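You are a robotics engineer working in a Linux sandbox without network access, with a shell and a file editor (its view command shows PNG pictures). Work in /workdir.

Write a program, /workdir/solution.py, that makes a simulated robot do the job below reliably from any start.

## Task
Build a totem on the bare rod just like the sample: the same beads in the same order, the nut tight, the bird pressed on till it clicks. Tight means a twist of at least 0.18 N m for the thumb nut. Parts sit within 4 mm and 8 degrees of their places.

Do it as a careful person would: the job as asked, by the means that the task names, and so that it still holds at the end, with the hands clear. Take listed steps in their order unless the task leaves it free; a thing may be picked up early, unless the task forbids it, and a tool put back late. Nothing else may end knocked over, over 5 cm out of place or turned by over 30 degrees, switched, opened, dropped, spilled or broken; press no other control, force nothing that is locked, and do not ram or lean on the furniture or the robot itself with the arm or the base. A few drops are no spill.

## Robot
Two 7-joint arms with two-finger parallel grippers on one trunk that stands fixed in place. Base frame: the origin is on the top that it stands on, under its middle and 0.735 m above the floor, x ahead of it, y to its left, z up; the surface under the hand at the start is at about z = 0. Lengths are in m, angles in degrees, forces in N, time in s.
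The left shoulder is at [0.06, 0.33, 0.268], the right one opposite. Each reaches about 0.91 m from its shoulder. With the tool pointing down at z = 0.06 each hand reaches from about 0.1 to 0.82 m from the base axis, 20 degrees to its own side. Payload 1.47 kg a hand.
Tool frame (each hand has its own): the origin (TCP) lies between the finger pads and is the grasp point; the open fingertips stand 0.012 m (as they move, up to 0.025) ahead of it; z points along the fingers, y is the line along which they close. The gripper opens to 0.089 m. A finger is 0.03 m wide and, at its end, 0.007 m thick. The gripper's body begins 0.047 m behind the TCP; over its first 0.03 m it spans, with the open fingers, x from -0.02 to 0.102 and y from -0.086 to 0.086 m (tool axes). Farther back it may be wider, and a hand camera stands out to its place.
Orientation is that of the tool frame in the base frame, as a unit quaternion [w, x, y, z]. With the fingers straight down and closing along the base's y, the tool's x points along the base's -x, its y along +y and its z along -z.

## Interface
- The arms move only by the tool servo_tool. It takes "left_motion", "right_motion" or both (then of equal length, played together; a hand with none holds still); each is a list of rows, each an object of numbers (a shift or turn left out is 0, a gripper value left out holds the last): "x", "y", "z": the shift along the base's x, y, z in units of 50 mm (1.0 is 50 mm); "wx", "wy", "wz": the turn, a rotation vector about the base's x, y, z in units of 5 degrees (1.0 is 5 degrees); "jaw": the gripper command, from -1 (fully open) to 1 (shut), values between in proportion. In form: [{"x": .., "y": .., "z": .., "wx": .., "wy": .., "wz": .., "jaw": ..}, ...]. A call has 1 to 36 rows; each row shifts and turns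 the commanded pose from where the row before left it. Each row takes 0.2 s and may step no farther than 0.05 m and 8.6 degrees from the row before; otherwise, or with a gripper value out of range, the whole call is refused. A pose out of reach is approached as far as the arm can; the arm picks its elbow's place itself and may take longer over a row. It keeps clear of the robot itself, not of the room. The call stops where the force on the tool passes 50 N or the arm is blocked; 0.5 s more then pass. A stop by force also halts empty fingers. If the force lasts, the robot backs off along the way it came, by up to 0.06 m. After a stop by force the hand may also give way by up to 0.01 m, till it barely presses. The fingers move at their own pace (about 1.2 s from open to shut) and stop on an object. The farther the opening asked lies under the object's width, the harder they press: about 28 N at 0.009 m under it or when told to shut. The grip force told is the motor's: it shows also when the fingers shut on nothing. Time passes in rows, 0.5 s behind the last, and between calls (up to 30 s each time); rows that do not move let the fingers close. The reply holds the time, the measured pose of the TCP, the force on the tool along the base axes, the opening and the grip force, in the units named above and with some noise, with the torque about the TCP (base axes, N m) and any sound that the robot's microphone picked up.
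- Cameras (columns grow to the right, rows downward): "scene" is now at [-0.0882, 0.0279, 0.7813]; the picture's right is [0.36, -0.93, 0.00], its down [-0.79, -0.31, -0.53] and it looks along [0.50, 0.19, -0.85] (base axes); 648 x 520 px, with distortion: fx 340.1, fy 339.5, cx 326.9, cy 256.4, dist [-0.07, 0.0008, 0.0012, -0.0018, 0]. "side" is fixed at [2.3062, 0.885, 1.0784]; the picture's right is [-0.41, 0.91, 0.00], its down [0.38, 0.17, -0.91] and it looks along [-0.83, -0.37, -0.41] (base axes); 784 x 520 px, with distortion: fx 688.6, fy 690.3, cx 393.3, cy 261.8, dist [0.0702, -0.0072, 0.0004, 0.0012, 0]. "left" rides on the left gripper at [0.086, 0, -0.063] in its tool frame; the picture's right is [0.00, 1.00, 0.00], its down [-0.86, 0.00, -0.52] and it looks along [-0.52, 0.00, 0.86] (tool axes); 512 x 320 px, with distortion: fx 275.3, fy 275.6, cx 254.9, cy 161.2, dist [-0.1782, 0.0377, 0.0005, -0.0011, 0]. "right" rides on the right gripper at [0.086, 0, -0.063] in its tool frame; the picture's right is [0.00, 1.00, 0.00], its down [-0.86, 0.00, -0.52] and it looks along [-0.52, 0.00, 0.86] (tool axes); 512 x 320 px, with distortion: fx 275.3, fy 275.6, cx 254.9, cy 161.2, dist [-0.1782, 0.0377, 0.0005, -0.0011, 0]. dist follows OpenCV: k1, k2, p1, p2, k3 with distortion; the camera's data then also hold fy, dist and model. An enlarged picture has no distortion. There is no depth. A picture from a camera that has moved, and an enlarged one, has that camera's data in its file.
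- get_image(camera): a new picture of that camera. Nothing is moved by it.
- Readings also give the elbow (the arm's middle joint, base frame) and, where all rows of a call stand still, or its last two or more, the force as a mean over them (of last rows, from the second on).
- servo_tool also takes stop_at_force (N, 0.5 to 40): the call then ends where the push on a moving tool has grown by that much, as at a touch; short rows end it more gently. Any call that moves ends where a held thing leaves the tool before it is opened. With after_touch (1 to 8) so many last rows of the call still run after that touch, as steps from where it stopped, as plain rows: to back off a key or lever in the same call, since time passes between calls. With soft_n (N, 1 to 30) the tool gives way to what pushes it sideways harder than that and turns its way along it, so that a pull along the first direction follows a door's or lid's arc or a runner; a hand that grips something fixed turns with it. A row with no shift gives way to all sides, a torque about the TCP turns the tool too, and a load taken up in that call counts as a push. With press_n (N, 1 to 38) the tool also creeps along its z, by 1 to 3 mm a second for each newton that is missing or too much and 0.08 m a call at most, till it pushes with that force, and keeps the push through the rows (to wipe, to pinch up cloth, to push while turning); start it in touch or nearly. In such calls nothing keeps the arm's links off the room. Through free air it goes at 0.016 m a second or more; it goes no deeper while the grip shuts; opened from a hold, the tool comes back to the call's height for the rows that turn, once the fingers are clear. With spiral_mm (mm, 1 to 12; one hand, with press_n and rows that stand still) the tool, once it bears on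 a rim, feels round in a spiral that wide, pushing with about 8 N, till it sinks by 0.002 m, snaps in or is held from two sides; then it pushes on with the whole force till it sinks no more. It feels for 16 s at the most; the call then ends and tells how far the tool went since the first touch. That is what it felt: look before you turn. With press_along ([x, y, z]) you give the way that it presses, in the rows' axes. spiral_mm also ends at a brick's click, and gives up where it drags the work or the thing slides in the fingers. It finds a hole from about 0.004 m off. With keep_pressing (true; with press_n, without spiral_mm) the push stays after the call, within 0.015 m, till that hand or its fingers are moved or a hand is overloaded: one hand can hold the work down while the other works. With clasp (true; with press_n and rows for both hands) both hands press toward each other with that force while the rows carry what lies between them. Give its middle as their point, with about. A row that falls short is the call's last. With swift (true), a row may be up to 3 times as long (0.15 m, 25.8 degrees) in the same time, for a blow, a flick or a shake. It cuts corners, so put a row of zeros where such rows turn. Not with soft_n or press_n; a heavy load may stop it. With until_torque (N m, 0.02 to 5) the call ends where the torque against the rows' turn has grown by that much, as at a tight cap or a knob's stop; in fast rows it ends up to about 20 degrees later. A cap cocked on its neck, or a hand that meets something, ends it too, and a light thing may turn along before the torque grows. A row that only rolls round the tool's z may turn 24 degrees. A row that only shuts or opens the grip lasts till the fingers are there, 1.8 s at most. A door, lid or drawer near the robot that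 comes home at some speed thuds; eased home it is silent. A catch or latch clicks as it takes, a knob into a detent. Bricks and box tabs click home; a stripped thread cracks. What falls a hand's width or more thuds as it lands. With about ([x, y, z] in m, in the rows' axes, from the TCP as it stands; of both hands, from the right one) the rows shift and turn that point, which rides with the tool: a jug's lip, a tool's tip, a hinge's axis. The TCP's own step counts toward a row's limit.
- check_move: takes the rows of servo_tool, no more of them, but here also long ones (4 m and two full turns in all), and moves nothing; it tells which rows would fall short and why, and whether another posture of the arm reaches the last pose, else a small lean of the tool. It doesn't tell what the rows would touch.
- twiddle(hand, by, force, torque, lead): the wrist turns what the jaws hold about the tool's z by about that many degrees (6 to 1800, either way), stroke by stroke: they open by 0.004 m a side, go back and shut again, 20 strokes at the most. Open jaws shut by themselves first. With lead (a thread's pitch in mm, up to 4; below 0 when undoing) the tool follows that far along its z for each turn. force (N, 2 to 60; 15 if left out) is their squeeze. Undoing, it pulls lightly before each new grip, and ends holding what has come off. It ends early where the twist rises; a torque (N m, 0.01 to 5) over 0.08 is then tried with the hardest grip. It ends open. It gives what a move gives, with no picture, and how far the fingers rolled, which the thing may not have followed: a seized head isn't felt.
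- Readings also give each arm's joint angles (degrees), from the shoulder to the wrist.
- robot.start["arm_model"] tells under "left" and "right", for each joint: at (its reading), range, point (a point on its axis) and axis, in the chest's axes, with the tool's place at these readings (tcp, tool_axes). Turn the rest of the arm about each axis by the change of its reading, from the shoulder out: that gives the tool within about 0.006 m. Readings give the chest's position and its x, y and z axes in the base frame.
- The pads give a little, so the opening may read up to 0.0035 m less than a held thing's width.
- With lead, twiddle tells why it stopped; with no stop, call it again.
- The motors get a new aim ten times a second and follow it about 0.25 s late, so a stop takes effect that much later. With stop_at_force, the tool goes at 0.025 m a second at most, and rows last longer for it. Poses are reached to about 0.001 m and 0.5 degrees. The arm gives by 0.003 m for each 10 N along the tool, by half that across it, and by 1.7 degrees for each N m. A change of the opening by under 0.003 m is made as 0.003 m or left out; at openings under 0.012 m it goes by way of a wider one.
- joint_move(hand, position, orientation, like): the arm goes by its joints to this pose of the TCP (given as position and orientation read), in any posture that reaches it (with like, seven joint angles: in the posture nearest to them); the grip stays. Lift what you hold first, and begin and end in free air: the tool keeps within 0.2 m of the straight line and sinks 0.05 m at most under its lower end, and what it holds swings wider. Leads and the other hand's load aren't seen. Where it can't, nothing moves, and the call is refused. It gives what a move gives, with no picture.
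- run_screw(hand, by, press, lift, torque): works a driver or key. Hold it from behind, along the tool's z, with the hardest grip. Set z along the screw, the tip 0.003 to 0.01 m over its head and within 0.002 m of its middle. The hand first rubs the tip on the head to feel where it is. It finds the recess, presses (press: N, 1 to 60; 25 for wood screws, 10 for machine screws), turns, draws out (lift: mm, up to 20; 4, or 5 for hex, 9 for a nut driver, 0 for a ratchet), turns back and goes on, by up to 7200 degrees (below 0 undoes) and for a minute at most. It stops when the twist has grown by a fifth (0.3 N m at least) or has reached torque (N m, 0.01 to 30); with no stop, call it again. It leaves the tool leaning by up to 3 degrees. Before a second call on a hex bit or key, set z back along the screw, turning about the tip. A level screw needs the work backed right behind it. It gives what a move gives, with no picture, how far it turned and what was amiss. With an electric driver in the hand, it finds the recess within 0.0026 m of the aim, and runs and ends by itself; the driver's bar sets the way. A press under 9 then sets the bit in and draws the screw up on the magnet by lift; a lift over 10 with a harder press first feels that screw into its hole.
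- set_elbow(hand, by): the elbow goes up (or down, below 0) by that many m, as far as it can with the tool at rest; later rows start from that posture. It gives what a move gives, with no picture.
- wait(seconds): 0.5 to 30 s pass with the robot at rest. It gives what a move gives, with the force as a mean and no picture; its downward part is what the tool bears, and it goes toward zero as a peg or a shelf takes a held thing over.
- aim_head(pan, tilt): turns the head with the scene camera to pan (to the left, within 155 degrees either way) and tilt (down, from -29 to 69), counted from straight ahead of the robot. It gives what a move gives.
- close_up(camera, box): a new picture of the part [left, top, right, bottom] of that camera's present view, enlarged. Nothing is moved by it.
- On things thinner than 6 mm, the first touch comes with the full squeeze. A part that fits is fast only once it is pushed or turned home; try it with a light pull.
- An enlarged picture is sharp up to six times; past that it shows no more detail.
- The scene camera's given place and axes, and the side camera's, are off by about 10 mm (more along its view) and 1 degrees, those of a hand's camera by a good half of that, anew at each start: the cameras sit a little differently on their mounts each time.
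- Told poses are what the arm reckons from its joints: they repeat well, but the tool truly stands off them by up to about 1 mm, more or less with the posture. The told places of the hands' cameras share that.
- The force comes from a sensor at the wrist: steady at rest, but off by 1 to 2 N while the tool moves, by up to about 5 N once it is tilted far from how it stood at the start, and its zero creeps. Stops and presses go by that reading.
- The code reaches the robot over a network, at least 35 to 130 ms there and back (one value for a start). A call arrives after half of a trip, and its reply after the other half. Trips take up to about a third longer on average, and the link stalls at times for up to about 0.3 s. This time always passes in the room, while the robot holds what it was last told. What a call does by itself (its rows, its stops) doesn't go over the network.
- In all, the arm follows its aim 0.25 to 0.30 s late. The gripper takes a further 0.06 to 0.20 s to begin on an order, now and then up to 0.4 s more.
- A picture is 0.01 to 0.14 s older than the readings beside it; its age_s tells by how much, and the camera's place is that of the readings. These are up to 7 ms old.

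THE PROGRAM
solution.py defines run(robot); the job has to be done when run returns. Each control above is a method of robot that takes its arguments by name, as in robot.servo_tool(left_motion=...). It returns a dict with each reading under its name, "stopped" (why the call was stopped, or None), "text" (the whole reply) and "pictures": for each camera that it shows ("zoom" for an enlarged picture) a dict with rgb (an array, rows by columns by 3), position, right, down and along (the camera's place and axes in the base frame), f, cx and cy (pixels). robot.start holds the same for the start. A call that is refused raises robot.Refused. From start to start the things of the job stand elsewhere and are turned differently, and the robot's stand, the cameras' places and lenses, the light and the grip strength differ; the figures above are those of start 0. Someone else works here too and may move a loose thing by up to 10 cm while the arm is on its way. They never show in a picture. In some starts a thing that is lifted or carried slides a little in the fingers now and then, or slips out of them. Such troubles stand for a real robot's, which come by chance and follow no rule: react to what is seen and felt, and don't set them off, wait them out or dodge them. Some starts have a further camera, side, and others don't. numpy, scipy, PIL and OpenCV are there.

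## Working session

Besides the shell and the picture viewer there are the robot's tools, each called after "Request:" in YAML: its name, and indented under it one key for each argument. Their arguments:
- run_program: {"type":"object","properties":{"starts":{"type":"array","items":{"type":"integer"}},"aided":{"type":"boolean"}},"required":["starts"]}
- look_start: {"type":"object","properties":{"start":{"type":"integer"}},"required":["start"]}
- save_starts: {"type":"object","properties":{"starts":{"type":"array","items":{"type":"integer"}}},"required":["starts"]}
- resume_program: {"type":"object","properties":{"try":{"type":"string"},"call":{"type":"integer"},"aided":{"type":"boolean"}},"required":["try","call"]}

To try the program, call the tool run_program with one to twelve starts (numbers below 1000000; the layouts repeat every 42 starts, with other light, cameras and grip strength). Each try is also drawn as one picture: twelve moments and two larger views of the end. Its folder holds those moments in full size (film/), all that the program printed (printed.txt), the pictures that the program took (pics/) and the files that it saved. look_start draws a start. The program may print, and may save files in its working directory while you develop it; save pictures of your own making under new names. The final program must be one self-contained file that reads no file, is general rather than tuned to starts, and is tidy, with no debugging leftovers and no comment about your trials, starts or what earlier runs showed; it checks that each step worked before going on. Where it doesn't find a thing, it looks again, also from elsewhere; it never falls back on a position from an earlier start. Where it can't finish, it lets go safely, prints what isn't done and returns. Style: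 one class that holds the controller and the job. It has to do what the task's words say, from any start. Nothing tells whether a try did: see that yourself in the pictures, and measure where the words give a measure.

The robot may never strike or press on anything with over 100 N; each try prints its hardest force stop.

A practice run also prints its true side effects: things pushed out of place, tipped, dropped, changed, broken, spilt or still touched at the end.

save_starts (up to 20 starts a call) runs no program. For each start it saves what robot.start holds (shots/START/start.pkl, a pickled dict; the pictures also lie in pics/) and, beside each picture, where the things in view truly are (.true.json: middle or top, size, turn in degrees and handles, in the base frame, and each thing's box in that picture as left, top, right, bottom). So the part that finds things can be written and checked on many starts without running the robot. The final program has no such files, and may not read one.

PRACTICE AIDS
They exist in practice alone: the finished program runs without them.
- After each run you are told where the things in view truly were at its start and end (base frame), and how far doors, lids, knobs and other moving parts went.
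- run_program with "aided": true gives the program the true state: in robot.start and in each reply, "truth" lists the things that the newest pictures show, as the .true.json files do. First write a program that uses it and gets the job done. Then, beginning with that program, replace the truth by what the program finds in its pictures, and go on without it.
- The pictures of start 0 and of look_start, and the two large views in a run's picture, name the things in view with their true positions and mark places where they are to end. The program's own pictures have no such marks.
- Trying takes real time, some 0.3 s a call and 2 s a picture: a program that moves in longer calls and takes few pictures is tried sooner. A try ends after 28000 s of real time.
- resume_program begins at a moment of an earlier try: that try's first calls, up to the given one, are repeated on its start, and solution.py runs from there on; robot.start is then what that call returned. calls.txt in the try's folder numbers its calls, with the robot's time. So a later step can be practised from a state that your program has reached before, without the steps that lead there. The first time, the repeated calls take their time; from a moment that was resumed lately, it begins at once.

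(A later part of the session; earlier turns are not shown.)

```bash
cd /workdir/dev; cat parts/30_kin.py parts/35_shapes.py
```

```text
    # ------------------------------------------------------------------ kinematics

    @staticmethod
    def turn(axis, degrees):
        """Rotation matrix (or a stack of them) about one coordinate axis."""
        angle = np.radians(np.asarray(degrees, float))
        return Rotation.from_rotvec(angle[..., None] * np.eye(3)["xyz".index(axis)]).as_matrix()

    @staticmethod
    def spin(before, after):
        """Rotation vector (or a stack of them) that turns one set of axes into another."""
        E = after @ np.swapaxes(before, -1, -2)
        sine = (E[..., [2, 0, 1], [1, 2, 0]] - E[..., [1, 2, 0], [2, 0, 1]]) / 2
        size = np.linalg.norm(sine, axis=-1, keepdims=True) + 1e-12
        return sine / size * np.arctan2(size, (np.trace(E, axis1=-2, axis2=-1)[..., None] - 1) / 2)

    def facing(self, yaw, tilt=0.0):
        """Tool axes with the fingers down, leaning by tilt toward the heading yaw; the camera looks that way."""
        return self.turn("z", yaw) @ self.turn("y", 180 - np.asarray(tilt, float))

    @staticmethod
    def balls_along(capsules):
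        """Rows of (x, y, z, radius) that fill the given capsules."""
        return np.vstack([np.linspace((*a, r), (*b, r), 2 + int(np.linalg.norm(np.subtract(a, b)) / r))
                          for a, b, r in capsules])

    def load_arm(self, hand):
        """The arm's model, turned back to the posture with all joints at zero."""
        model = self.robot.start["arm_model"][hand]
        chest = np.array(self.state["chest position"])
        axis = np.array(model["axis"]) / np.linalg.norm(model["axis"], axis=1, keepdims=True)
        told = Record(point=np.array(model["point"]) + chest, axis=axis)
        R, t = (part[0] for part in self.chain(told, -np.radians([model["at"]])))
        arm = Record(point=np.einsum("jab,jb->ja", R, told.point) + t, axis=np.einsum("jab,jb->ja", R, axis),
                     tcp=R[6] @ (model["tcp"] + chest) + t[6], tool=R[6] @ np.transpose(model["tool_axes"]),
                     range=np.radians(model["range"]))
        groups = [self.balls_along([capsule[1:]]) for capsule in self.LINKS]
        arm.link = np.concatenate([[capsule[0]] * len(group) for capsule, group in zip(self.LINKS, groups)])
        arm.balls = np.vstack(groups) * [1, np.sign(arm.axis[0, 2]), 1, 1] + [*arm.point[0], 0]
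        return arm

    @staticmethod
    def chain(arm, q):
        """Rotation and shift of each link for a stack of postures."""
        R, t = np.empty((len(q), 7, 3, 3)), np.empty((len(q), 7, 3))
        last_R, last_t = np.eye(3), np.zeros(3)
        for j in range(7):
            K = np.cross(np.eye(3), arm.axis[j])
            step = np.eye(3) + np.sin(q[:, j, None, None]) * K + (1 - np.cos(q[:, j, None, None])) * (K @ K)
            t[:, j] = last_t = last_t + (last_R @ (arm.point[j] - step @ arm.point[j])[..., None])[..., 0]
            R[:, j] = last_R = last_R @ step
        return R, t

    def forward(self, hand, q):
        """Tool position, tool axes and Jacobian for a stack of postures."""
        arm = self.arms[hand]
        R, t = self.chain(arm, q)
        p = R[:, 6] @ arm.tcp + t[:, 6]
        axis = (R @ arm.axis[..., None])[..., 0]
        lever = p[:, None] - (R @ arm.point[..., None])[..., 0] - t
        return p, R[:, 6] @ arm.tool, np.concatenate([np.cross(axis, lever), axis], axis=2).transpose(0, 2, 1)

    def newton(self, hand, q, p, R, damping, fixed_swivel=False):
        """One least-motion step toward the poses, as the robot's own servo takes it; also the error before it."""
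        at, axes, J = self.forward(hand, q)
        error = np.hstack([p - at, self.spin(axes, R)])
        if fixed_swivel:
            J[:, :, 2] = 0
        Jt = J.transpose(0, 2, 1)
        step = (Jt @ np.linalg.solve(J @ Jt + damping * np.eye(6), error[..., None]))[..., 0]
        return q + step / np.maximum(1, np.abs(step).max(axis=1, keepdims=True) / 0.5), np.linalg.norm(error, axis=1)

    def slack(self, hand, q):
        """Degrees left before a joint nears its end or the arm is stretched."""
        low, high = self.arms[hand].range.T
        to_end = np.degrees(np.minimum(q - low, high - q)).min(axis=-1)
        return np.minimum(to_end - 14, np.degrees(q[..., 3]) - 32)

    def postures(self, hand, p, R):
        """Postures with all sorts of elbow places that reach the poses, and the index of the pose of each."""
        arm = self.arms[hand]
        side = np.sign(arm.axis[0, 2])
        seeds = np.radians([[-swivel / 2, 25, swivel, 100, wrist, 70, 0] for swivel in (-110, -70, -35, 0, 35, 70, 110)
                            for wrist in (-40, 40)] + [[150 * s, -25, -150 * s, 100, 0, 70, 0] for s in (-1, 1)])
        index = np.repeat(np.arange(len(p)), len(seeds) + 1)
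        p, R = p[index], R[index]
        q = np.tile(np.vstack([seeds, self.joints(hand)]), (len(index) // (len(seeds) + 1), 1))
        reach = p - 0.25 * R[:, :, 2] - arm.point[0]
        aimed = np.arange(len(q)) % (len(seeds) + 1) < len(seeds)
        q[:, 0] += aimed * side * np.arctan2(reach[:, 1], reach[:, 0])
        twist = self.forward(hand, q)[1].transpose(0, 2, 1) @ R
        q[:, 6] += side * np.arctan2(twist[:, 1, 0] - twist[:, 0, 1], twist[:, 0, 0] + twist[:, 1, 1])
        for damping in [1e-2] * 8 + [1e-3] * 6 + [1e-5] * 6:
            q, error = self.newton(hand, q, p, R, damping, fixed_swivel=True)
        q = (q + np.pi) % (2 * np.pi) - np.pi
        good = (error < 1e-3) & (self.slack(hand, q) > 0)
        _, first = np.unique(np.c_[index, np.round(q * 4)][good], axis=0, return_index=True)
        return q[good][first], index[good][first]

    def follow(self, hand, q, p, R):
        """Postures along straight tool moves from q to the poses, and which of the moves the arm can make."""
        p0, R0, _ = self.forward(hand, q)
        spin = self.spin(R0, R)
        steps = int(max(np.linalg.norm(p - p0, axis=1).max() / 0.02, np.linalg.norm(spin, axis=1).max() / 0.12)) + 1
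        path, able = [q], np.ones(len(q), bool)
        for share in np.linspace(0, 1, steps + 1)[1:]:
            aim = p0 + share * (p - p0), Rotation.from_rotvec(share * spin).as_matrix() @ R0
            for _ in range(3):
                q, error = self.newton(hand, q, *aim, 1e-6)
            able &= (error < 1e-3) & (np.abs(q - path[-1]).max(axis=1) < 0.3)
            path.append(q)
        return np.stack(path, axis=1), able

    # ------------------------------------------------------------------ clearance

    @staticmethod
    def fingertip(opening):
        """How far the fingertips stand ahead of the TCP at this opening."""
        return 0.055 * np.sqrt(1 - (opening / 0.112 - 0.148) ** 2) - 0.030

    def hand_balls(self, opening, load):
        """Balls in the tool frame for the gripper and its load, and how many of them, the first, may close on a thing."""
        tip, half = self.fingertip(opening), opening / 2
        fine = [(x, side * (half + 0.004), tip - back, 0.007)
                for side in (-1, 1) for x in (-0.01, 0.01) for back in (0.006, 0.02, 0.034)]
        fine += [(0, side * y, tip - back, 0.015)
                 for side in (-1, 1) for y, back in ((half + 0.013, 0.055), (0.04 + 0.38 * opening, 0.078))]
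        if load:
            fine.append((*load.position, load.kind.reach))
        return np.array(fine + list(self.PALM)), len(fine)

    def body(self, hand, q, opening=None, load=None):
        """Centres and radii of the balls that cover an arm in a stack of postures, and their links (6: hand, 7: fingers)."""
        arm = self.arms[hand]
        tool, fine = self.hand_balls(self.opening(hand) if opening is None else opening, load)
        link = np.r_[arm.link, [7] * fine, [6] * (len(tool) - fine)]
        rest = np.vstack([arm.balls[:, :3], tool[:, :3] @ arm.tool.T + arm.tcp])
        R, t = self.chain(arm, q)
        centres = np.empty((len(q), len(link), 3))
        for j in range(7):
            mine = np.minimum(link, 6) == j
            centres[:, mine] = rest[mine] @ R[:, j].transpose(0, 2, 1) + t[:, j, None]
        return centres, np.r_[arm.balls[:, 3], tool[:, 3]], link

    def columns(self):
        """What stands on the table, as upright cylinders (name, x, y, radius, top)."""
        for name, thing in self.things.items():
            x, y, z = thing.position
            if name not in ("stand", "sample"):
                yield name, x, y, thing.kind.reach, 2 * z
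                continue
            yield "base", x, y, 0.067, self.BASE_TOP
            for corner in ((1, 1), (1, -1), (-1, 1), (-1, -1)):
                yield "base", *(thing.position + 0.043 * thing.axes @ (*corner, 0))[:2], 0.031, self.BASE_TOP
            if name == "sample" or self.crowned:
                yield name, x, y, 0.03, self.TOTEM_TOP
            else:
                yield name, x, y, 0.006, self.ROD_TOP
                yield name, x, y, 0.028, self.stack_top()

    @staticmethod
    def ball_gaps(centres, radii, others, other_radii):
        """Gap from each ball to the nearest of the other balls."""
        square = ((centres ** 2).sum(-1)[..., None] + (others ** 2).sum(-1)[..., None, :]
                  - 2 * centres @ np.swapaxes(others, -1, -2))
        return (np.sqrt(np.maximum(square, 0)) - other_radii).min(axis=-1) - radii

    def clearance(self, hand, q, opening=None, load=None, work=None, floor=0.0):
        """Room to spare for each ball of the arm in each posture, beyond its margin. The fingers may touch the work."""
        shape = q.shape[:-1]
        centres, radii, link = self.body(hand, q.reshape(-1, 7), opening, load)
        x, y, z = centres.transpose(2, 0, 1)
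        if not {"stand", "sample"} <= self.things.keys():
            floor = self.TOTEM_TOP
        room = np.where((link < 2) | ((link == 7) & (floor == 0)), 1, z - radii - floor)
        for name, cx, cy, radius, top in self.columns():
            out, above = np.hypot(x - cx, y - cy) - radius, z - top
            gap = np.where((out > 0) & (above > 0), np.hypot(out, above), np.maximum(out, above)) - radii
            room = np.minimum(room, gap + ((link == 7) & (name == work or (name, work) == ("base", "stand"))))
        other = self.other(hand)
        others, other_radii, _ = self.body(other, self.joints(other)[None], load=self.held[other])
        robot = np.vstack([np.c_[others[0], other_radii + 0.02], self.balls_along(self.MAST)])
        robot = robot[robot[:, 3] > 0.03]
        room = np.minimum(room, self.ball_gaps(centres, radii, robot[:, :3], robot[:, 3]))
        for far, near in ((link > 5, link < 4), ((link == 4) | (link == 5), link < 2)):
            room[:, far] = np.minimum(room[:, far], self.ball_gaps(centres[:, far], radii[far], centres[:, near], radii[near]))
        # The room beyond the table is unseen, so the arms stay near their bases and the work.
        known = np.array([*(arm.point[0, :2] for arm in self.arms.values()), (0.45, -0.1), (0.45, 0.25),
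                          *(thing.position[:2] for thing in self.things.values())])
        room = np.minimum(room, 0.42 - 2 * radii - self.ball_gaps(centres[..., :2], radii, known, 0))
        margin = np.select([link == 7, link == 6, link < 2], [0.003, 0.008, 0.006], 0.012)
        return np.where(link == 0, 1, room - margin).reshape(*shape, -1)

    # ------------------------------------------------------------------ planning

    def route(self, hand, goal):
        """Postures to pass on a free way to the goal with the joints moving evenly, or None."""
        start = self.joints(hand)

        def room(q):
            return self.clearance(hand, q, load=self.held[hand], floor=0.05)

        need = np.minimum(0.02, room(np.array([start, goal])).min(axis=0) - 0.002)

        def free(a, b):
            steps = int(np.abs(a - b).max() / 0.05) + 2
            return all((room(np.linspace(a, b, steps)[first::4]) >= need).all() for first in range(min(4, steps)))

        if free(start, goal):
            return [goal]
        ends = np.array([start, goal])
        p, R, _ = self.forward(hand, ends)
        raised = [self.follow(hand, ends, p + [0, 0, rise], R)[0][:, -1] for rise in (0.08, 0.16, 0.24, 0.32)]
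        share = self.dice.uniform(0, 1, (600, 1))
        vias = start + share * (goal - start) + self.dice.normal(size=(600, 7)) * self.dice.uniform(0.1, 0.6, (600, 1))
        vias = np.vstack([*raised, vias])
        vias = vias[(self.slack(hand, vias) > -6) & (room(vias) >= np.maximum(need, 0.01)).all(axis=1)]
        detour = sum(np.linalg.norm((vias - end) * self.JOINT_EFFORT, axis=1) for end in ends)
        first, second = [], []
        for via in vias[np.argsort(detour)[:120]]:
            out, on = free(start, via), free(via, goal)
            if out and on:
                return [via, goal]
            if out or on:
                (first if out else second).append(via)
        pairs = sorted(((a, b) for a in first for b in second), key=lambda pair: np.linalg.norm(pair[0] - pair[1]))
        return next(([a, b, goal] for a, b in pairs[:120] if free(a, b)), None)

    def options(self, hand, poses, cost, **setting):
        """Ways to take the tool straight through the poses, a list of (positions, axes) with a row for each choice.

        Yields the index of a choice and the posture that it starts from, the better ones first.
        """
        for level in np.unique(cost // 2):
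            choices = np.flatnonzero(cost // 2 == level)
            q, index = self.postures(hand, poses[-1][0][choices], poses[-1][1][choices])
            index, path, able = choices[index], q[:, None], True
            room, slack = np.full((2, len(q)), np.inf)
            for pose in [None, *poses[-2::-1]]:
                if not len(q):
                    break
                if pose:
                    path, able = self.follow(hand, q, pose[0][index], pose[1][index])
                room = np.minimum(room, self.clearance(hand, path[:, ::-2], **setting).min(axis=(1, 2)))
                slack, q = np.minimum(slack, self.slack(hand, path).min(axis=1)), path[:, -1]
                effort = np.linalg.norm((q - self.joints(hand)) * self.JOINT_EFFORT, axis=1)
                price = cost[index] + 0.4 * effort + 80 * np.maximum(0.02 - room, 0) + 0.06 * np.maximum(12 - slack, 0)
                keep = np.argsort(price)
                keep = keep[(able & (room > 0) & (slack > 0))[keep]][:120]
                q, index, room, slack = q[keep], index[keep], room[keep], slack[keep]
            yield from zip(index[:5], q)

    def go(self, hand, poses, cost, **setting):
        """Takes a hand to the start of the best way through the poses (see options). Gives the choice, or None."""
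        for index, q in self.options(hand, poses, cost, **setting):
            way = self.route(hand, q)
            if way:
                return index if self.travel(hand, way) else None
        return None

    def other(self, hand):
        return self.HANDS[hand == "left"]

    def park(self, hand):
        """Folds an arm up beside its shoulder, turned away from the work. True if it was moved."""
        shoulder = self.arms[hand].point[0]
        heading, out = (grid.ravel() for grid in np.meshgrid(np.arange(-15, 100, 15.0), (0.25, 0.3)))
        yaw = heading * np.sign(shoulder[1])
        p = self.turn("z", yaw)[:, :, 0] * out[:, None] + [*shoulder[:2], 0.42]
        if np.linalg.norm(p - self.pose(hand)[0], axis=1).min() < 0.01:
            return False
        return self.go(hand, [(p, self.facing(yaw + 180))], np.abs(heading - 60) / 20) is not None

    def watch(self, hand, target, distances, pitches, yaws=range(0, 360, 20)):
        """Points a hand's camera at the target, preferring the first distance and pitch (from straight down)."""
        distance, pitch, yaw = (grid.ravel() for grid in np.meshgrid(distances, pitches, yaws))
        R = self.facing(yaw, pitch - self.CAMERA_PITCH)
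        p = target - distance[:, None] * self.facing(yaw, pitch)[:, :, 2] - R @ self.CAMERA_PLACE
        cost = np.abs(distance - distances[0]) * 20 + np.abs(pitch - pitches[0]) / 10
        return self.go(hand, [(p, R)], cost, floor=0.06) is not None

    # ------------------------------------------------------------------ shapes

    @staticmethod
    def lathe(outline, sides=32):
        """Points on the body that an outline of (radius, height) sweeps around z."""
        angle = np.linspace(0, 2 * np.pi, sides, endpoint=False)
        return np.vstack([np.c_[r * np.cos(angle), r * np.sin(angle), np.full(sides, z)] for r, z in outline])

    def catalogue(self):
        """Each kind of thing as a union of convex point clouds, with z along its hole or rod.

        ends are the circles (radius, height) that close the hole or the rod. Loose things are centred on their middle.
        """
        def loose(name, colour, parts, hole, ends=(-1, 1)):
            height = np.ptp(np.vstack(parts)[:, 2]) / 1000
            parts = [part / 1000 - [0, 0, height / 2] for part in parts]
            cloud = np.vstack(parts)
            return Record(name=name, colour=colour, parts=parts, ends=[(hole, end * height / 2) for end in ends],
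                          cloud=cloud, heart=np.zeros(3), height=height, reach=np.hypot(*cloud.T[:2]).max())

        kinds = []
        for name, (colour, outline) in self.TURNED.items():
            if name not in self.ONE_WAY_UP:
                outline += tuple((r, 2 * outline[-1][1] - z) for r, z in outline[-2::-1])
            pieces, hole = ((outline[:2], outline[2:]), 0.0041) if name == "nut" else ((outline,), 0.00475)
            kinds.append(loose(name, colour, [self.lathe(piece) for piece in pieces], hole))
        ball = self.lathe([(np.sin(a), np.cos(a)) for a in np.linspace(0, np.pi, 13)], 24)
        tail = [(x + side * 0.9, y, z + side * 1.2) for x, z in ((-17, 26), (-32.5, 38.5)) for y in (-7, 7) for side in (-1, 1)]
        kinds.append(loose("bird", "pink", [
            self.lathe(((9.5, 0), (9.5, 9), (7.5, 16))), ball * (18.7, 12, 11.3) @ self.turn("y", 12) + (0, 0, 26.5),
            ball * 7.8 + (13.8, 0, 38.7), np.array(tail)], 0.004, ends=(-1,)))
        corners = np.array([(x, y, z) for x in (-1, 1) for y in (-1, 1) for z in (-1, 1)])
        half = np.array([self.BASE_SIDE, self.BASE_SIDE, self.BASE_TOP]) / 2
        block = np.vstack([corners * (half - 0.0027 * (1 - face)) + [0, 0, half[2]] for face in np.eye(3)])
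        rod = self.lathe([(0.0039, self.BASE_TOP), (0.0039, self.ROD_TOP - 0.0007), (0.0032, self.ROD_TOP)], 16)
        for name, parts, ends in (("sample", [block], []), ("stand", [block, rod], [(0.0032, self.ROD_TOP)])):
            kinds.append(Record(name=name, colour="grey", parts=parts, ends=ends, heart=self.BASE_TOP * self.UP))
        return {kind.name: kind for kind in kinds}
```

```bash
cd /workdir/dev; cat parts/40_sight.py
```

```text
    # ------------------------------------------------------------------ pictures

    def colour_gap(self, rgb, colour):
        """How far the hue and saturation of each pixel are from the named colour."""
        log = np.log(rgb + 6)
        near, far = (complex(*end) for end in self.COLOURS[colour])
        along = (log[..., 0] - log[..., 1] + 1j * (log[..., 2] - log[..., 1]) - near) / (far - near)
        return np.abs(along - along.real.clip(0, 1)) * abs(far - near)

    def develop(self, hand, picture):
        """A hand camera's picture, freed of distortion and colour cast, with a colour label for each pixel (-1: none)."""
        lens = np.array([[picture["f"], 0, picture["cx"]], [0, picture["fy"], picture["cy"]], [0, 0, 1]])
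        size = (np.array(picture["rgb"].shape[1::-1]) * 1.2).astype(int)
        pinhole = np.array([[picture["f"], 0, size[0] / 2], [0, picture["f"], size[1] / 2], [0, 0, 1]])
        maps = cv2.initUndistortRectifyMap(lens, np.array(picture["dist"]), None, pinhole, size.tolist(), cv2.CV_32FC1)
        rgb = cv2.remap(picture["rgb"], *maps, cv2.INTER_CUBIC, borderMode=cv2.BORDER_REPLICATE).astype(np.float32)
        rgb = cv2.GaussianBlur(rgb, (0, 0), 0.6)
        inside = cv2.erode(cv2.remap(np.ones(picture["rgb"].shape[:2], np.uint8), *maps, cv2.INTER_NEAREST), None) > 0
        if hand not in self.balance:
            wood = rgb[inside & (np.abs(np.log((rgb + 6) / (rgb[..., 1:2] + 6) / self.WOOD_TINT)) < 0.13).all(axis=2)]
            tint = np.median(np.vstack([(wood + 6) / (wood[:, 1:2] + 6), self.WOOD_TINT]), axis=0)
            self.balance[hand] = (self.WOOD_TINT / tint).astype(np.float32)
        rgb *= self.balance[hand]
        label = np.where(inside, np.argmin([self.colour_gap(rgb, colour) for colour in self.COLOURS], axis=0), -1)
        axes = Rotation.from_matrix(np.transpose([picture[key] for key in ("right", "down", "along")])).as_matrix()
        robot, loads = [self.balls_along(self.MAST)], {}
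        for arm in self.HANDS:
            centres, radii, link = self.body(arm, self.joints(arm)[None])
            robot.append(np.c_[centres[0], radii][(link != 6) | (arm != hand)])
            if self.held[arm]:
                loads[self.held[arm].kind.name] = np.r_[self.carried(arm).position, self.held[arm].kind.reach]
        return Record(hand=hand, rgb=rgb, label=label.astype(np.int8), f=picture["f"], centre=size / 2,
                      position=np.array(picture["position"]), axes=axes, robot=np.vstack(robot), loads=loads)

    def look(self, hand):
        return self.develop(hand, self.robot.get_image(camera=hand)["pictures"][hand])

    def camera(self, view):
        """The camera's place and axes, corrected for how it sits on its mount."""
        mount = self.mounts[view.hand]
        return view.position + view.axes @ mount[:3], view.axes @ cv2.Rodrigues(mount[3:])[0]

    def project(self, view, points):
        origin, axes = self.camera(view)
        local = (points - origin) @ axes
        return view.centre + view.f * local[..., :2] / np.maximum(local[..., 2:], 0.01)

    def ground(self, view, pixel, height):
        """The point at this height that a pixel shows."""
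        origin, axes = self.camera(view)
        ray = axes @ np.r_[(pixel - view.centre) / view.f, 1]
        return origin + ray * (origin[2] - height) / max(-ray[2], 0.01)

    def labels(self, view, points):
        """The colour label that the picture has at each point, -1 where it is outside."""
        u, v = np.moveaxis(np.round(self.project(view, points)).astype(int), -1, 0)
        rows, columns = view.label.shape
        return np.where((u >= 0) & (u < columns) & (v >= 0) & (v < rows), view.label[v % rows, u % columns], -1)

    @staticmethod
    def hidden(origin, points, balls):
        """Which points cannot be seen from the origin for the balls."""
        rays, centres = points - origin, balls[:, :3] - origin
        length = np.linalg.norm(rays, axis=1, keepdims=True)
        along = rays / length @ centres.T
        nearest = along.clip(0, length)
        return ((centres ** 2).sum(axis=1) - nearest * (2 * along - nearest) < balls[:, 3] ** 2).any(axis=1)

    def visible(self, view, points, name=None):
        """Which points of the named thing are in the picture, and not behind the robot, its load or a totem's beads."""
        origin = self.camera(view)[0]
        balls = [view.robot] + [ball for load, ball in view.loads.items() if load != name]
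        seen = (self.labels(view, points) >= 0) & ~self.hidden(origin, points, np.vstack(balls))
        for tower, top in (("sample", self.TOTEM_TOP), ("stand", self.stack_top())):
            if tower in self.things and top > self.BASE_TOP:
                foot = self.things[tower].position
                beads = self.balls_along([(foot + [0, 0, self.BASE_TOP + 0.02], foot + [0, 0, top - 0.01], 0.028)])
                seen &= (points[:, 2] > top) | ~self.hidden(origin, points, beads)
        return seen

    # ------------------------------------------------------------------ fitting shapes to pictures

    def outline(self, view, thing):
        """Visible points on a thing's silhouette and on the rim of its hole, their normals in the picture, and which are the rim's."""
        kind, origin = thing.kind, self.camera(view)[0]
        clouds = [thing.position + part @ thing.axes.T for part in kind.parts]
        solids = len(clouds)
        for radius, height in kind.ends:
            toward = (origin - thing.position) @ thing.axes - [0, 0, height]
            if toward[2] * np.sign(height) > 0.25 * np.linalg.norm(toward):
                clouds.append(thing.position + self.lathe([(radius, height)]) @ thing.axes.T)
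        rings = []
        for cloud in clouds:
            pixels = self.project(view, cloud)
            order = cv2.convexHull(pixels.astype(np.float32), returnPoints=False).ravel()
            order = np.r_[order, order[0]]
            sides = np.diff(pixels[order], axis=0)
            lengths = np.linalg.norm(sides, axis=1) + 1e-9
            rings.append((cloud[order], pixels[order[:-1]], sides[:, ::-1] * [1, -1] / lengths[:, None], lengths))
        found = []
        for index, (corners, _, normals, lengths) in enumerate(rings):
            run = np.r_[0, np.cumsum(lengths)]
            at = np.linspace(0, run[-1], int(np.clip(run[-1] / 2, 12, 160)), endpoint=False)
            side = np.searchsorted(run, at, "right") - 1
            share = ((at - run[side]) / lengths[side])[:, None]
            depth = np.linalg.norm(corners - origin, axis=1, keepdims=True)
            share = share * depth[side] / (share * depth[side] + (1 - share) * depth[side + 1])
            points = corners[side] + share * (corners[side + 1] - corners[side])
            pixels, free = self.project(view, points), np.ones(len(at), bool)
            for other, (_, starts, outward, _) in enumerate(rings[:solids]):
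                if index != other and index < solids:
                    free &= (pixels @ outward.T - (starts * outward).sum(axis=1)).max(axis=1) > 1.5
            found.append((points[free], normals[side][free], np.full(free.sum(), index >= solids)))
        points, normals, rim = map(np.concatenate, zip(*found))
        seen = self.visible(view, points, kind.name)
        return points[seen], normals[seen], rim[seen]

    def edges(self, view, thing, span):
        """Searches across the expected outline, span pixels either way, for the thing's edges in the picture."""
        points, normals, rim = self.outline(view, thing)
        if len(points) < 6:
            return None
        steps = np.arange(-span - 2.5, span + 2.6, 0.5)
        across = (self.project(view, points)[:, None] + steps[:, None] * normals[:, None]).astype(np.float32)
        rgb = cv2.remap(view.rgb, across, None, cv2.INTER_LINEAR, borderMode=cv2.BORDER_REPLICATE)
        gap = np.where(rim[:, None], 0.3 * np.log(rgb.sum(axis=2) + 20), self.colour_gap(rgb, thing.kind.colour))
        change = np.linalg.norm(rgb[:, 6:-4] - rgb[:, 4:-6], axis=2)
        agreement = ((gap[:, 10:] + gap[:, 8:-2] - gap[:, :-10] - gap[:, 2:-8]) / 0.25).clip(0.15, 1)
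        if thing.kind.name == "stand":
            agreement[points[:, 2] > 2 * self.BASE_TOP] = 1
        steps = steps[5:-5]
        best = np.argmax(change * agreement * np.exp(-0.5 * (steps / span) ** 2), axis=1).clip(1, len(steps) - 2)
        rows = np.arange(len(points))
        low, peak, high = (change[rows, best + k] for k in (-1, 0, 1))
        offset = steps[best] + (0.25 * (high - low) / np.maximum(2 * peak - low - high, 1e-6)).clip(-0.5, 0.5)
        contrast = np.linalg.norm(rgb[rows, best + 8] - rgb[rows, best + 2], axis=1) / (rgb[rows, best + 5].mean(axis=1) + 20)
        weight = (contrast / 0.18).clip(0, 1) * np.sqrt(agreement[rows, best])
        return Record(points=points, normals=normals, rim=rim, offset=offset, weight=weight)

    def adjust(self, things, views, leeway, spans=(6, 4, 2.5, 2, 2), mounts=False):
        """Shifts and turns the things, and on request the cameras' mounts, till their outlines meet the pictures' edges.

        leeway tells how far a thing may be off: along x, y, z (m) and about x, y, z (radians).
        """
        count = len(things)
        mount_leeway = np.repeat([0.005, 0.012], 3) if mounts else np.full(6, 1e-9)
        stiffness = np.diag(np.concatenate([leeway] * count + [mount_leeway] * 2) ** -2.0)
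        moved = np.r_[np.zeros(6 * count), *(self.mounts[hand] * mounts for hand in self.HANDS)]
        for span in spans:
            rows, offsets, weights = [], [], []
            for view in views:
                origin, axes = self.camera(view)
                column = 6 * (count + self.HANDS.index(view.hand))
                for index, thing in enumerate(things):
                    edge = self.edges(view, thing, span)
                    if edge:
                        local = (edge.points - origin) @ axes
                        pull = np.c_[edge.normals, -(edge.normals * local[:, :2]).sum(axis=1) / local[:, 2]] * view.f / local[:, 2:]
                        row = np.zeros((len(local), len(moved)))
                        row[:, 6 * index:6 * index + 6] = np.c_[pull @ axes.T, np.cross(edge.points - thing.position, pull @ axes.T)]
                        row[:, column:column + 6] = -np.c_[pull, np.cross(local, pull)]
                        # Blur makes a whole outline look a little wider or narrower, so its size counts for little.
                        mean = 0.93 * np.outer(~edge.rim, edge.weight * ~edge.rim) / (edge.weight @ ~edge.rim + 1e-6)
                        rows.append(row - mean @ row)
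                        offsets.append(edge.offset - mean @ edge.offset)
                        weights.append(edge.weight)
            if not rows:
                return
            J, offset, weight = map(np.concatenate, (rows, offsets, weights))
            step = np.zeros(len(moved))
            for scale in (span, span / 2, span / 4, span / 4):
                trusted = J.T * weight / (1 + ((offset - J @ step) / scale) ** 2) ** 2
                step = np.linalg.solve(trusted @ J + stiffness, trusted @ offset - stiffness @ moved)
            moved += step
            for thing, change in zip(things, step.reshape(-1, 6)):
                thing.position = thing.position + change[:3]
                thing.axes = cv2.Rodrigues(change[3:])[0] @ thing.axes
            if mounts:
                self.mounts = dict(zip(self.HANDS, moved[-12:].reshape(2, 6).copy()))

    def match(self, thing, views, within=1.2):
        """How well the pictures bear out a thing's outline, hole and colour, from 0 to 1; 0 if they do not show it."""
        scores, sizes = [0], [15]
        for view in views:
            edge = self.edges(view, thing, 2 * within)
            if edge and (~edge.rim).sum() > 8:
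                met = edge.weight / (1 + (edge.offset / within) ** 4)
                inner = 0.7 * edge.points + 0.3 * (thing.position + thing.kind.heart @ thing.axes.T)
                coloured = np.mean(self.labels(view, inner[~edge.rim]) == list(self.COLOURS).index(thing.kind.colour))
                hole = met[edge.rim].mean() if edge.rim.sum() > 3 and thing.kind.name != "stand" else 0.8
                scores.append(met[~edge.rim].mean() * min(1, 0.3 + coloured) * (0.4 + 0.6 * hole))
                sizes.append(len(met))
        return np.average(scores, weights=np.r_[1e-3, sizes[1:]])

    def best_fit(self, guesses, views, leeway, keep=3):
        """Fits the most promising of the guesses at a thing's pose. Gives the best one, with its match as score."""
        if len(guesses) > keep:
            guesses = sorted(guesses, key=lambda guess: -self.match(guess, views, within=3))[:keep]
        for guess in guesses:
            self.adjust([guess], views, leeway)
            guess.score = self.match(guess, views)
        return max(guesses, key=lambda guess: guess.score)

    # ------------------------------------------------------------------ finding things

    def grey_blocks(self, views):
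        """The things on the table that look most like a totem's base."""
        cell = 0.005
        x, y = np.meshgrid(np.arange(0, 0.95, cell), np.arange(-0.5, 0.85, cell), indexing="ij")
        grid = np.c_[x.ravel(), y.ravel(), np.full(x.size, self.BASE_TOP)]
        seen = np.array([self.visible(view, grid) for view in views])
        grey = np.array([self.labels(view, grid) == self.GREY for view in views]) & seen
        seen, grey = (votes.sum(axis=0).reshape(x.shape).astype(np.float32) for votes in (seen, grey))
        radius = np.hypot(*np.mgrid[-26:27, -26:27]) * cell

        def share(patch):
            patch = (patch / patch.sum()).astype(np.float32)
            return cv2.filter2D(grey, -1, patch) / (cv2.filter2D(seen, -1, patch) + 0.05)

        response = (share(radius < 0.06) - share((radius > 0.095) & (radius < 0.13))).ravel()
        blocks = []
        while response.max() > 0.25 and len(blocks) < 8:
            foot, greyness = grid[response.argmax()] * [1, 1, 0], response.max()
            response[np.linalg.norm(grid[:, :2] - foot[:2], axis=1) < 0.11] = 0
            guesses = [Record(kind=self.kinds["sample"], position=foot, axes=self.turn("z", yaw)) for yaw in range(0, 90, 15)]
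            for guess in guesses:
                self.adjust([guess], views, self.RESTING, spans=(12, 8))
            blocks.append(self.best_fit(guesses, views, self.RESTING))
            blocks[-1].greyness = greyness
        return [block for block in blocks if block.score > 0.2]

    def colourful(self, block, views):
        """The share of the height above a block at which the pictures show colour."""
        shares = []
        for shift in np.mgrid[-1:2, -1:2, :1].reshape(3, -1).T * 0.012:
            rod = block.position + shift + np.outer(np.arange(0.07, 0.32, 0.005), self.UP)
            labels = np.concatenate([self.labels(view, rod)[self.visible(view, rod)] for view in views])
            shares.append((labels > self.GREY).sum() / (len(labels) + 5))
        return max(shares)

    def find_towers(self, views):
        """Notes where the stand is, and the sample if that is not known yet. True if both are known then."""
        blocks = self.grey_blocks(views)
        if "sample" not in self.things:
            sample = max(blocks, key=lambda block: self.colourful(block, views), default=None)
            if sample is None or self.colourful(sample, views) < 0.5:
                return False
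            self.things["sample"] = sample
        stands = [self.best_fit([Record(kind=self.kinds["stand"], position=block.position, axes=block.axes)], views, self.RESTING)
                  for block in blocks if np.linalg.norm(block.position - self.things["sample"].position) > 0.1]
        stand = max(stands, key=lambda stand: stand.score, default=None)
        if stand is None or stand.score < 0.35:
            return False
        self.things["stand"] = stand
        return True

    def spots(self, views, kind):
        """Patches of a kind's colour and about its size over the table, as (view, pixel), the largest of each place."""
        found = []
        for view in views:
            mask = view.label == list(self.COLOURS).index(kind.colour)
            if kind.colour == "grey":
                mask &= view.rgb[..., 2] > 1.15 * np.median(view.rgb[view.label == self.WOOD, 2])
            mask = cv2.morphologyEx(mask.astype(np.uint8), cv2.MORPH_OPEN, np.ones((3, 3), np.uint8))
            _, _, stats, middles = cv2.connectedComponentsWithStats(mask)
            for area, pixel in zip(stats[1:, cv2.CC_STAT_AREA], middles[1:]):
                point = self.ground(view, pixel, 0.016)
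                full = np.pi * (view.f * kind.reach / ((point - view.position) @ view.axes[:, 2])) ** 2
                if 0.15 < area / full < 2.5 and self.on_table(point) and self.visible(view, point[None])[0]:
                    found.append((area, point, view, pixel))
        spots = []
        for _, point, view, pixel in sorted(found, key=lambda spot: -spot[0]):
            if all(np.linalg.norm(point - spot[0]) > 0.012 for spot in spots):
                spots.append((point, view, pixel))
        return [spot[1:] for spot in spots]

    @staticmethod
    def on_table(point):
        return -0.1 < point[0] < 0.95 and -0.6 < point[1] < 0.85

    def rest_poses(self, kind, tumbled):
        """Axes in which a kind of thing lies as laid out, or any in which it may lie after a fall."""
        bird = kind.name == "bird"
        if tumbled:
            poses = [(tilt, roll) for tilt in (0, 30, 55, 75, 90, 105, 125, 150, 180)[:9 if kind.name in self.ONE_WAY_UP else 5]
                     for roll in ((0, 90, 180, 270) if bird else (0,))]
        else:
            poses = [(84, 0), (84, 180)] if bird else [(0, 0)]
        return [self.turn("z", yaw) @ self.turn("x", tilt) @ self.turn("z", roll)
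                for tilt, roll in poses for yaw in (range(0, 360, 20) if bird or tilt % 180 else (0,))]

    def identify(self, names, views, tumbled=False):
        """Looks for the named loose things in the pictures and notes their poses. Gives the names of those found."""
        fits = []
        for kind in map(self.kinds.get, names):
            for view, pixel in self.spots(views, kind):
                guesses = [Record(kind=kind, axes=axes, position=self.ground(view, pixel, -(kind.cloud @ axes[2]).min()))
                           for axes in self.rest_poses(kind, tumbled)]
                if not self.taken(guesses[0].position, names):
                    fits.append(self.best_fit(guesses, views, *((self.LEANING, 10) if tumbled else (self.RESTING,))))
        missing = list(names)
        for fit in sorted(fits, key=lambda fit: -fit.score):
            if fit.score > self.GOOD_MATCH and fit.kind.name in missing and not self.taken(fit.position, missing):
                self.things[fit.kind.name] = fit
                missing.remove(fit.kind.name)
        return [name for name in names if name not in missing]

    def taken(self, point, ignored):
        """Whether another known thing is at this place."""
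        return any(np.linalg.norm((point - thing.position)[:2]) < 0.02 for name, thing in self.things.items() if name not in ignored)

    def read_totem(self, tower, view):
        """The names of the beads on a tower's rod, from the bottom up: the stack that best explains a side view."""
        foot, origin = self.things[tower].position, self.camera(view)[0]

        def agreement(stack):
            painted = np.full(view.label.shape, -2, np.int8)
            for kind, middle in sorted(stack, key=lambda bead: -np.linalg.norm(bead[1] - origin)):
                hull = cv2.convexHull(np.round(16 * self.project(view, middle + kind.cloud)).astype(np.int32))
                cv2.fillConvexPoly(painted, hull, list(self.COLOURS).index(kind.colour), shift=4)
            return np.count_nonzero(painted == view.label) - 0.4 * np.count_nonzero(painted >= 0)

        def grown(stack, level, score):
            best = score, [kind.name for kind, _ in stack]
            for kind in [self.kinds[name] for name in self.TURNED if name not in best[1] + ["nut"]]:
                taller = stack + [(kind, foot + (level + kind.height / 2) * self.UP)]
                if level + kind.height < self.ROD_TOP and (gain := agreement(taller)) > score:
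                    best = max(best, grown(taller, level + kind.height, gain))
            return best

        return grown([], self.BASE_TOP, 0)[1]

    def stack_top(self):
        return self.BASE_TOP + sum(self.kinds[name].height for name in self.threaded)

    def carried(self, hand):
        """What a hand holds, as a thing in the base frame."""
        p, R = self.pose(hand)
        load = self.held[hand]
        return Record(kind=load.kind, position=p + R @ load.position, axes=R @ load.axes)
```

```bash
cd /workdir/dev; cat aid.py e.py data.py
```

```text
import pickle, os
np.set_printoptions(precision=4,suppress=True,linewidth=170)
SHORT={'totem':'stand','thumb':'nut'}
class Aid(TotemBuilder):
    verbose=False; calls=0
    def __init__(s,robot,resume=None):
        if resume:
            s.__dict__.update(pickle.load(open(resume,'rb'))); s.robot=robot
            if 'left_position' in robot.start: s.state=robot.start
        else: super().__init__(robot); s.learn(robot.start)
    def keep(s,name):
        d={k:v for k,v in s.__dict__.items() if k!='robot'}
        pickle.dump(d,open(name+'.ckpt','wb')); print('CHECKPOINT',name,'call',s.calls,'t',s.state['t'])
    def command(s,control,**a):
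        s.calls+=1
        r=super().command(control,**a)
        std=('stopped in row','stops so far','hardest press','t:','left_','right_','chest','head pan','left joints allow','right joints allow','truth','The force is a mean','force mean')
        extra=[l for l in r['text'].split('\n') if not l.startswith(std)]
        h=a.get('hand','right' if 'right_motion' in a else 'left')
        if s.verbose or extra: print(s.calls,control[:5],h[0],r['t'],r[h+'_position'],'F',r[h+'_wrist_force'],'T',r[h+'_ft_torque'],'o',r[h+'_opening'],r[h+'_grasp_force'],extra or '')
        return r
    def learn(s,r):
        s.truth=getattr(s,'truth',{})
        for t in r.get('truth',[]):
            n=t['name'].split()[0]; n=SHORT.get(n,n); p=np.array(t['centre']); s.truth[n]=t
            if n in('stand','sample'): p[2]=0
            if n in s.threaded or p[2]>.04: continue
            s.things[n]=Record(position=p,axes=s.turn('z',t['yaw']),kind=Record(name=n,reach=t['size'][0]/2,rise=t['size'][2]/2 if n!='bird' else .014,height=t['size'][2]),yaw=t['yaw'])
    def shot(s,c,name=None):
        s.calls+=1; r=s.robot.get_image(camera=c); s.learn(r)
        if name:
            cv2.imwrite(name+'.png',r['pictures'][c]['rgb'][:,:,::-1]); pickle.dump((r['pictures'][c],{k:v for k,v in s.state.items() if k!='pictures'},s.truth,c),open(name+'.pkl','wb'))
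        return r['pictures'][c]
    def tell(s,*names,c='left'):
        s.shot(c)
        for n in names: t=s.truth[n]; print('   TRUE',n,t['centre'],t['yaw'],t['tilt'],t['foot_top_z'])
    def stack_top(s): return .045+sum(s.truth[n]['size'][2] for n in s.threaded if n not in('nut','bird'))
    def pick(s,h,n,z=.027,tilts=(0,-15,15)):
        t=s.things[n]; w=min(.0888,2*t.kind.reach+.016); s.grip(h,w)
        yaw,tilt=[a.ravel() for a in np.meshgrid(np.arange(0,360,15.),np.array(tilts,float))]; R=s.facing(yaw,tilt)
        p=np.tile([*t.position[:2],z],(len(R),1)); p[:,:2]-=R[:,:2,2]*(z-t.position[2])/-R[:,2:,2]
        i=s.go(h,[(p+[0,0,.08],R),(p,R)],np.abs(tilt)/15+2*(tilt!=0),work=n)
        for k in range(3):
            s.shot(h); t=s.things[n]; p=np.r_[t.position[:2]-R[i,:2,2]*(z-t.position[2])/-R[i,2,2],z]
            s.move(h,p+[0,0,.06],R[i]); s.move(h,p,R[i]); s.shot(h)
            if np.abs(s.things[n].position-t.position).max()<.003: break
            s.shift(h,[0,0,.06])
        s.grip(h,0)
        P,A=s.pose(h); s.held[h]=Record(position=A.T@(s.things[n].position-P),axes=A.T,kind=t.kind)
        s.shift(h,[0,0,.08]); del s.things[n]
import time
def run(robot):
    s=Aid(robot); h='left'
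    p,R=s.pose('right'); s.move('right',np.r_[p[:2],.41]); s.park('right')
    for n in 'ball saucer melon drum diamond bell berry'.split():
        s.pick(h,n); L=s.held[h]; H=L.kind.height; S=s.things['stand'].position; t0=time.time()
        now=np.degrees(np.arctan2(-L.axes[0,2],-L.axes[2,2])); seat=s.stack_top()+H/2
        low=max(.288-.043-L.position[2],seat); piv=low-seat>.08
        yaw,lean,fall=[a.ravel() for a in np.meshgrid(np.arange(0,360,20.),[50,-75] if piv else [now],[0,.03,.06] if piv else [low-seat])]
        R0,R1=s.facing(yaw,yaw*0+now),s.facing(yaw,lean)
        def at(z,R): return S+np.multiply.outer(z+yaw*0,s.UP)-R@L.position,R
        through=max(.288-H/2-.004,seat)
        poses=[at(.323+H/2,R0),at(through,R0),at(through,R1),at(np.minimum(seat+fall+.012*(not piv),through),R1)]
        poses.append((poses[-1][0]-.05*R1[:,:,2],R1))
        i=s.go(h,poses,fall*70+np.abs(lean-now)/60,work='stand',load=L,opening=s.opening(h)+.014)
        print(n,'now %.0f'%now,'lean',lean[i],'fall %.3f'%fall[i],'yaw',yaw[i],'%.1fs'%(time.time()-t0))
        s.move(h,poses[0][0][i],R0[i]); s.shot(h); P,A=s.pose(h); d=np.array(s.truth[n]['centre'])-P-A@L.position
        s.shift(h,[*-d[:2],-.03]); ok=s.shift(h,[0,0,through-.293-H/2],stop_at_force=3)
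        if not ok: s.servo(h,[{}]*2,press_n=4,spiral_mm=3,press_along=[0,0,-1])
        f0=s.force(h); P,A=s.pose(h)
        if piv:
            w=s.spin(A,R1[i]); back=w/np.linalg.norm(w)*.0026/H
            s.shift(h,[0,0,0],w+back,about=(A@L.position).tolist()); P,A=s.pose(h); s.shift(h,[0,0,0],-back,about=(A@L.position).tolist()); s.shot(h,n+'_piv'); t=s.truth[n]; P,A=s.pose(h)
            print('  pivoted F',s.force(h)-f0,'tilt',t['tilt'],'slip',(np.array(t['centre'])-P-A@L.position)*1000,s.truth['stand']['centre'])
        for k in range(3):
            P,A=s.pose(h); d=seat+fall[i]-(P+A@L.position)[2]
            if d>-.004: break
            ok=s.shift(h,[0,0,d-.002*(fall[i]==0)],stop_at_force=5); s.shot(h,n+'_set'); t=s.truth[n]
            print('  lowered',ok,s.force(h)-f0,'above seat %.1f'%((t['centre'][2]-seat)*1000),t['tilt'])
        s.grip(h,s.opening(h)+.014); s.held[h]=None; s.threaded.append(n); s.shift(h,-.05*A[:,2]); s.shot(h,n+'_on')
import sys,glob,pickle,os,subprocess,numpy as np,cv2
from types import SimpleNamespace as Record
np.set_printoptions(precision=4,suppress=True,linewidth=190)
src=''.join(open(f).read() for f in sorted(glob.glob('/workdir/dev/parts/[0-8]*.py')))
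open('/tmp/prog.py','w').write(src); sys.path.insert(0,'/tmp')
import prog; TB=prog.TotemBuilder
SHORT={'totem':'stand','thumb':'nut'}
def builder(k):
    start=pickle.load(open(f'/workdir/shots/{k}/start.pkl','rb'))
    return TB(Record(start=start))
def true_thing(s,n,t):
    p=np.array(t['centre'],float); A=s.turn('z',t['yaw'])
    if n in('stand','sample'): p[2]=0; return Record(name=n,kind=s.kinds[n],position=p,axes=A)
    if n=='bird':
        A=A@s.turn('x',t['tilt']); p=p+A@[.002,0,s.kinds['bird'].height/2-.0235]
    return Record(name=n,kind=s.kinds[n],position=p,axes=A)
def shot(run,name):
    d=pickle.load(open(f'/workdir/runs/{run}/{name}.pkl','rb'))
    return d if len(d)==4 else (*d,'left')
RUNS=[f'023_start{k}' for k in (0,3,5,9,14,19,26,31)]

def view(s,run,name):
    pic,st,tr,h=shot(run,name); s.state=st; v=s.develop(h,pic); v.name=name; v.truth=tr; return v
def draw(s,v,things,span=2,k=3,box=None):
    im=cv2.resize(v.rgb.astype(np.uint8),None,fx=k,fy=k,interpolation=cv2.INTER_CUBIC)
    for t in things:
        e=s.edges(v,t,span)
        if e is None: continue
        uv=s.project(v,e.points)
        for a,n,o,w in zip(uv,e.normals,e.offset,e.weight):
            cv2.circle(im,tuple(((a+.5)*k*4).astype(int).tolist()),4,(255,255,255),-1,cv2.LINE_AA,2)
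            cv2.circle(im,tuple(((a+n*o+.5)*k*4).astype(int).tolist()),4,(255,0,0) if w>.5 else (0,0,255),-1,cv2.LINE_AA,2)
    if box is not None: im=im[box[1]*k:box[3]*k,box[0]*k:box[2]*k]
    return im
```

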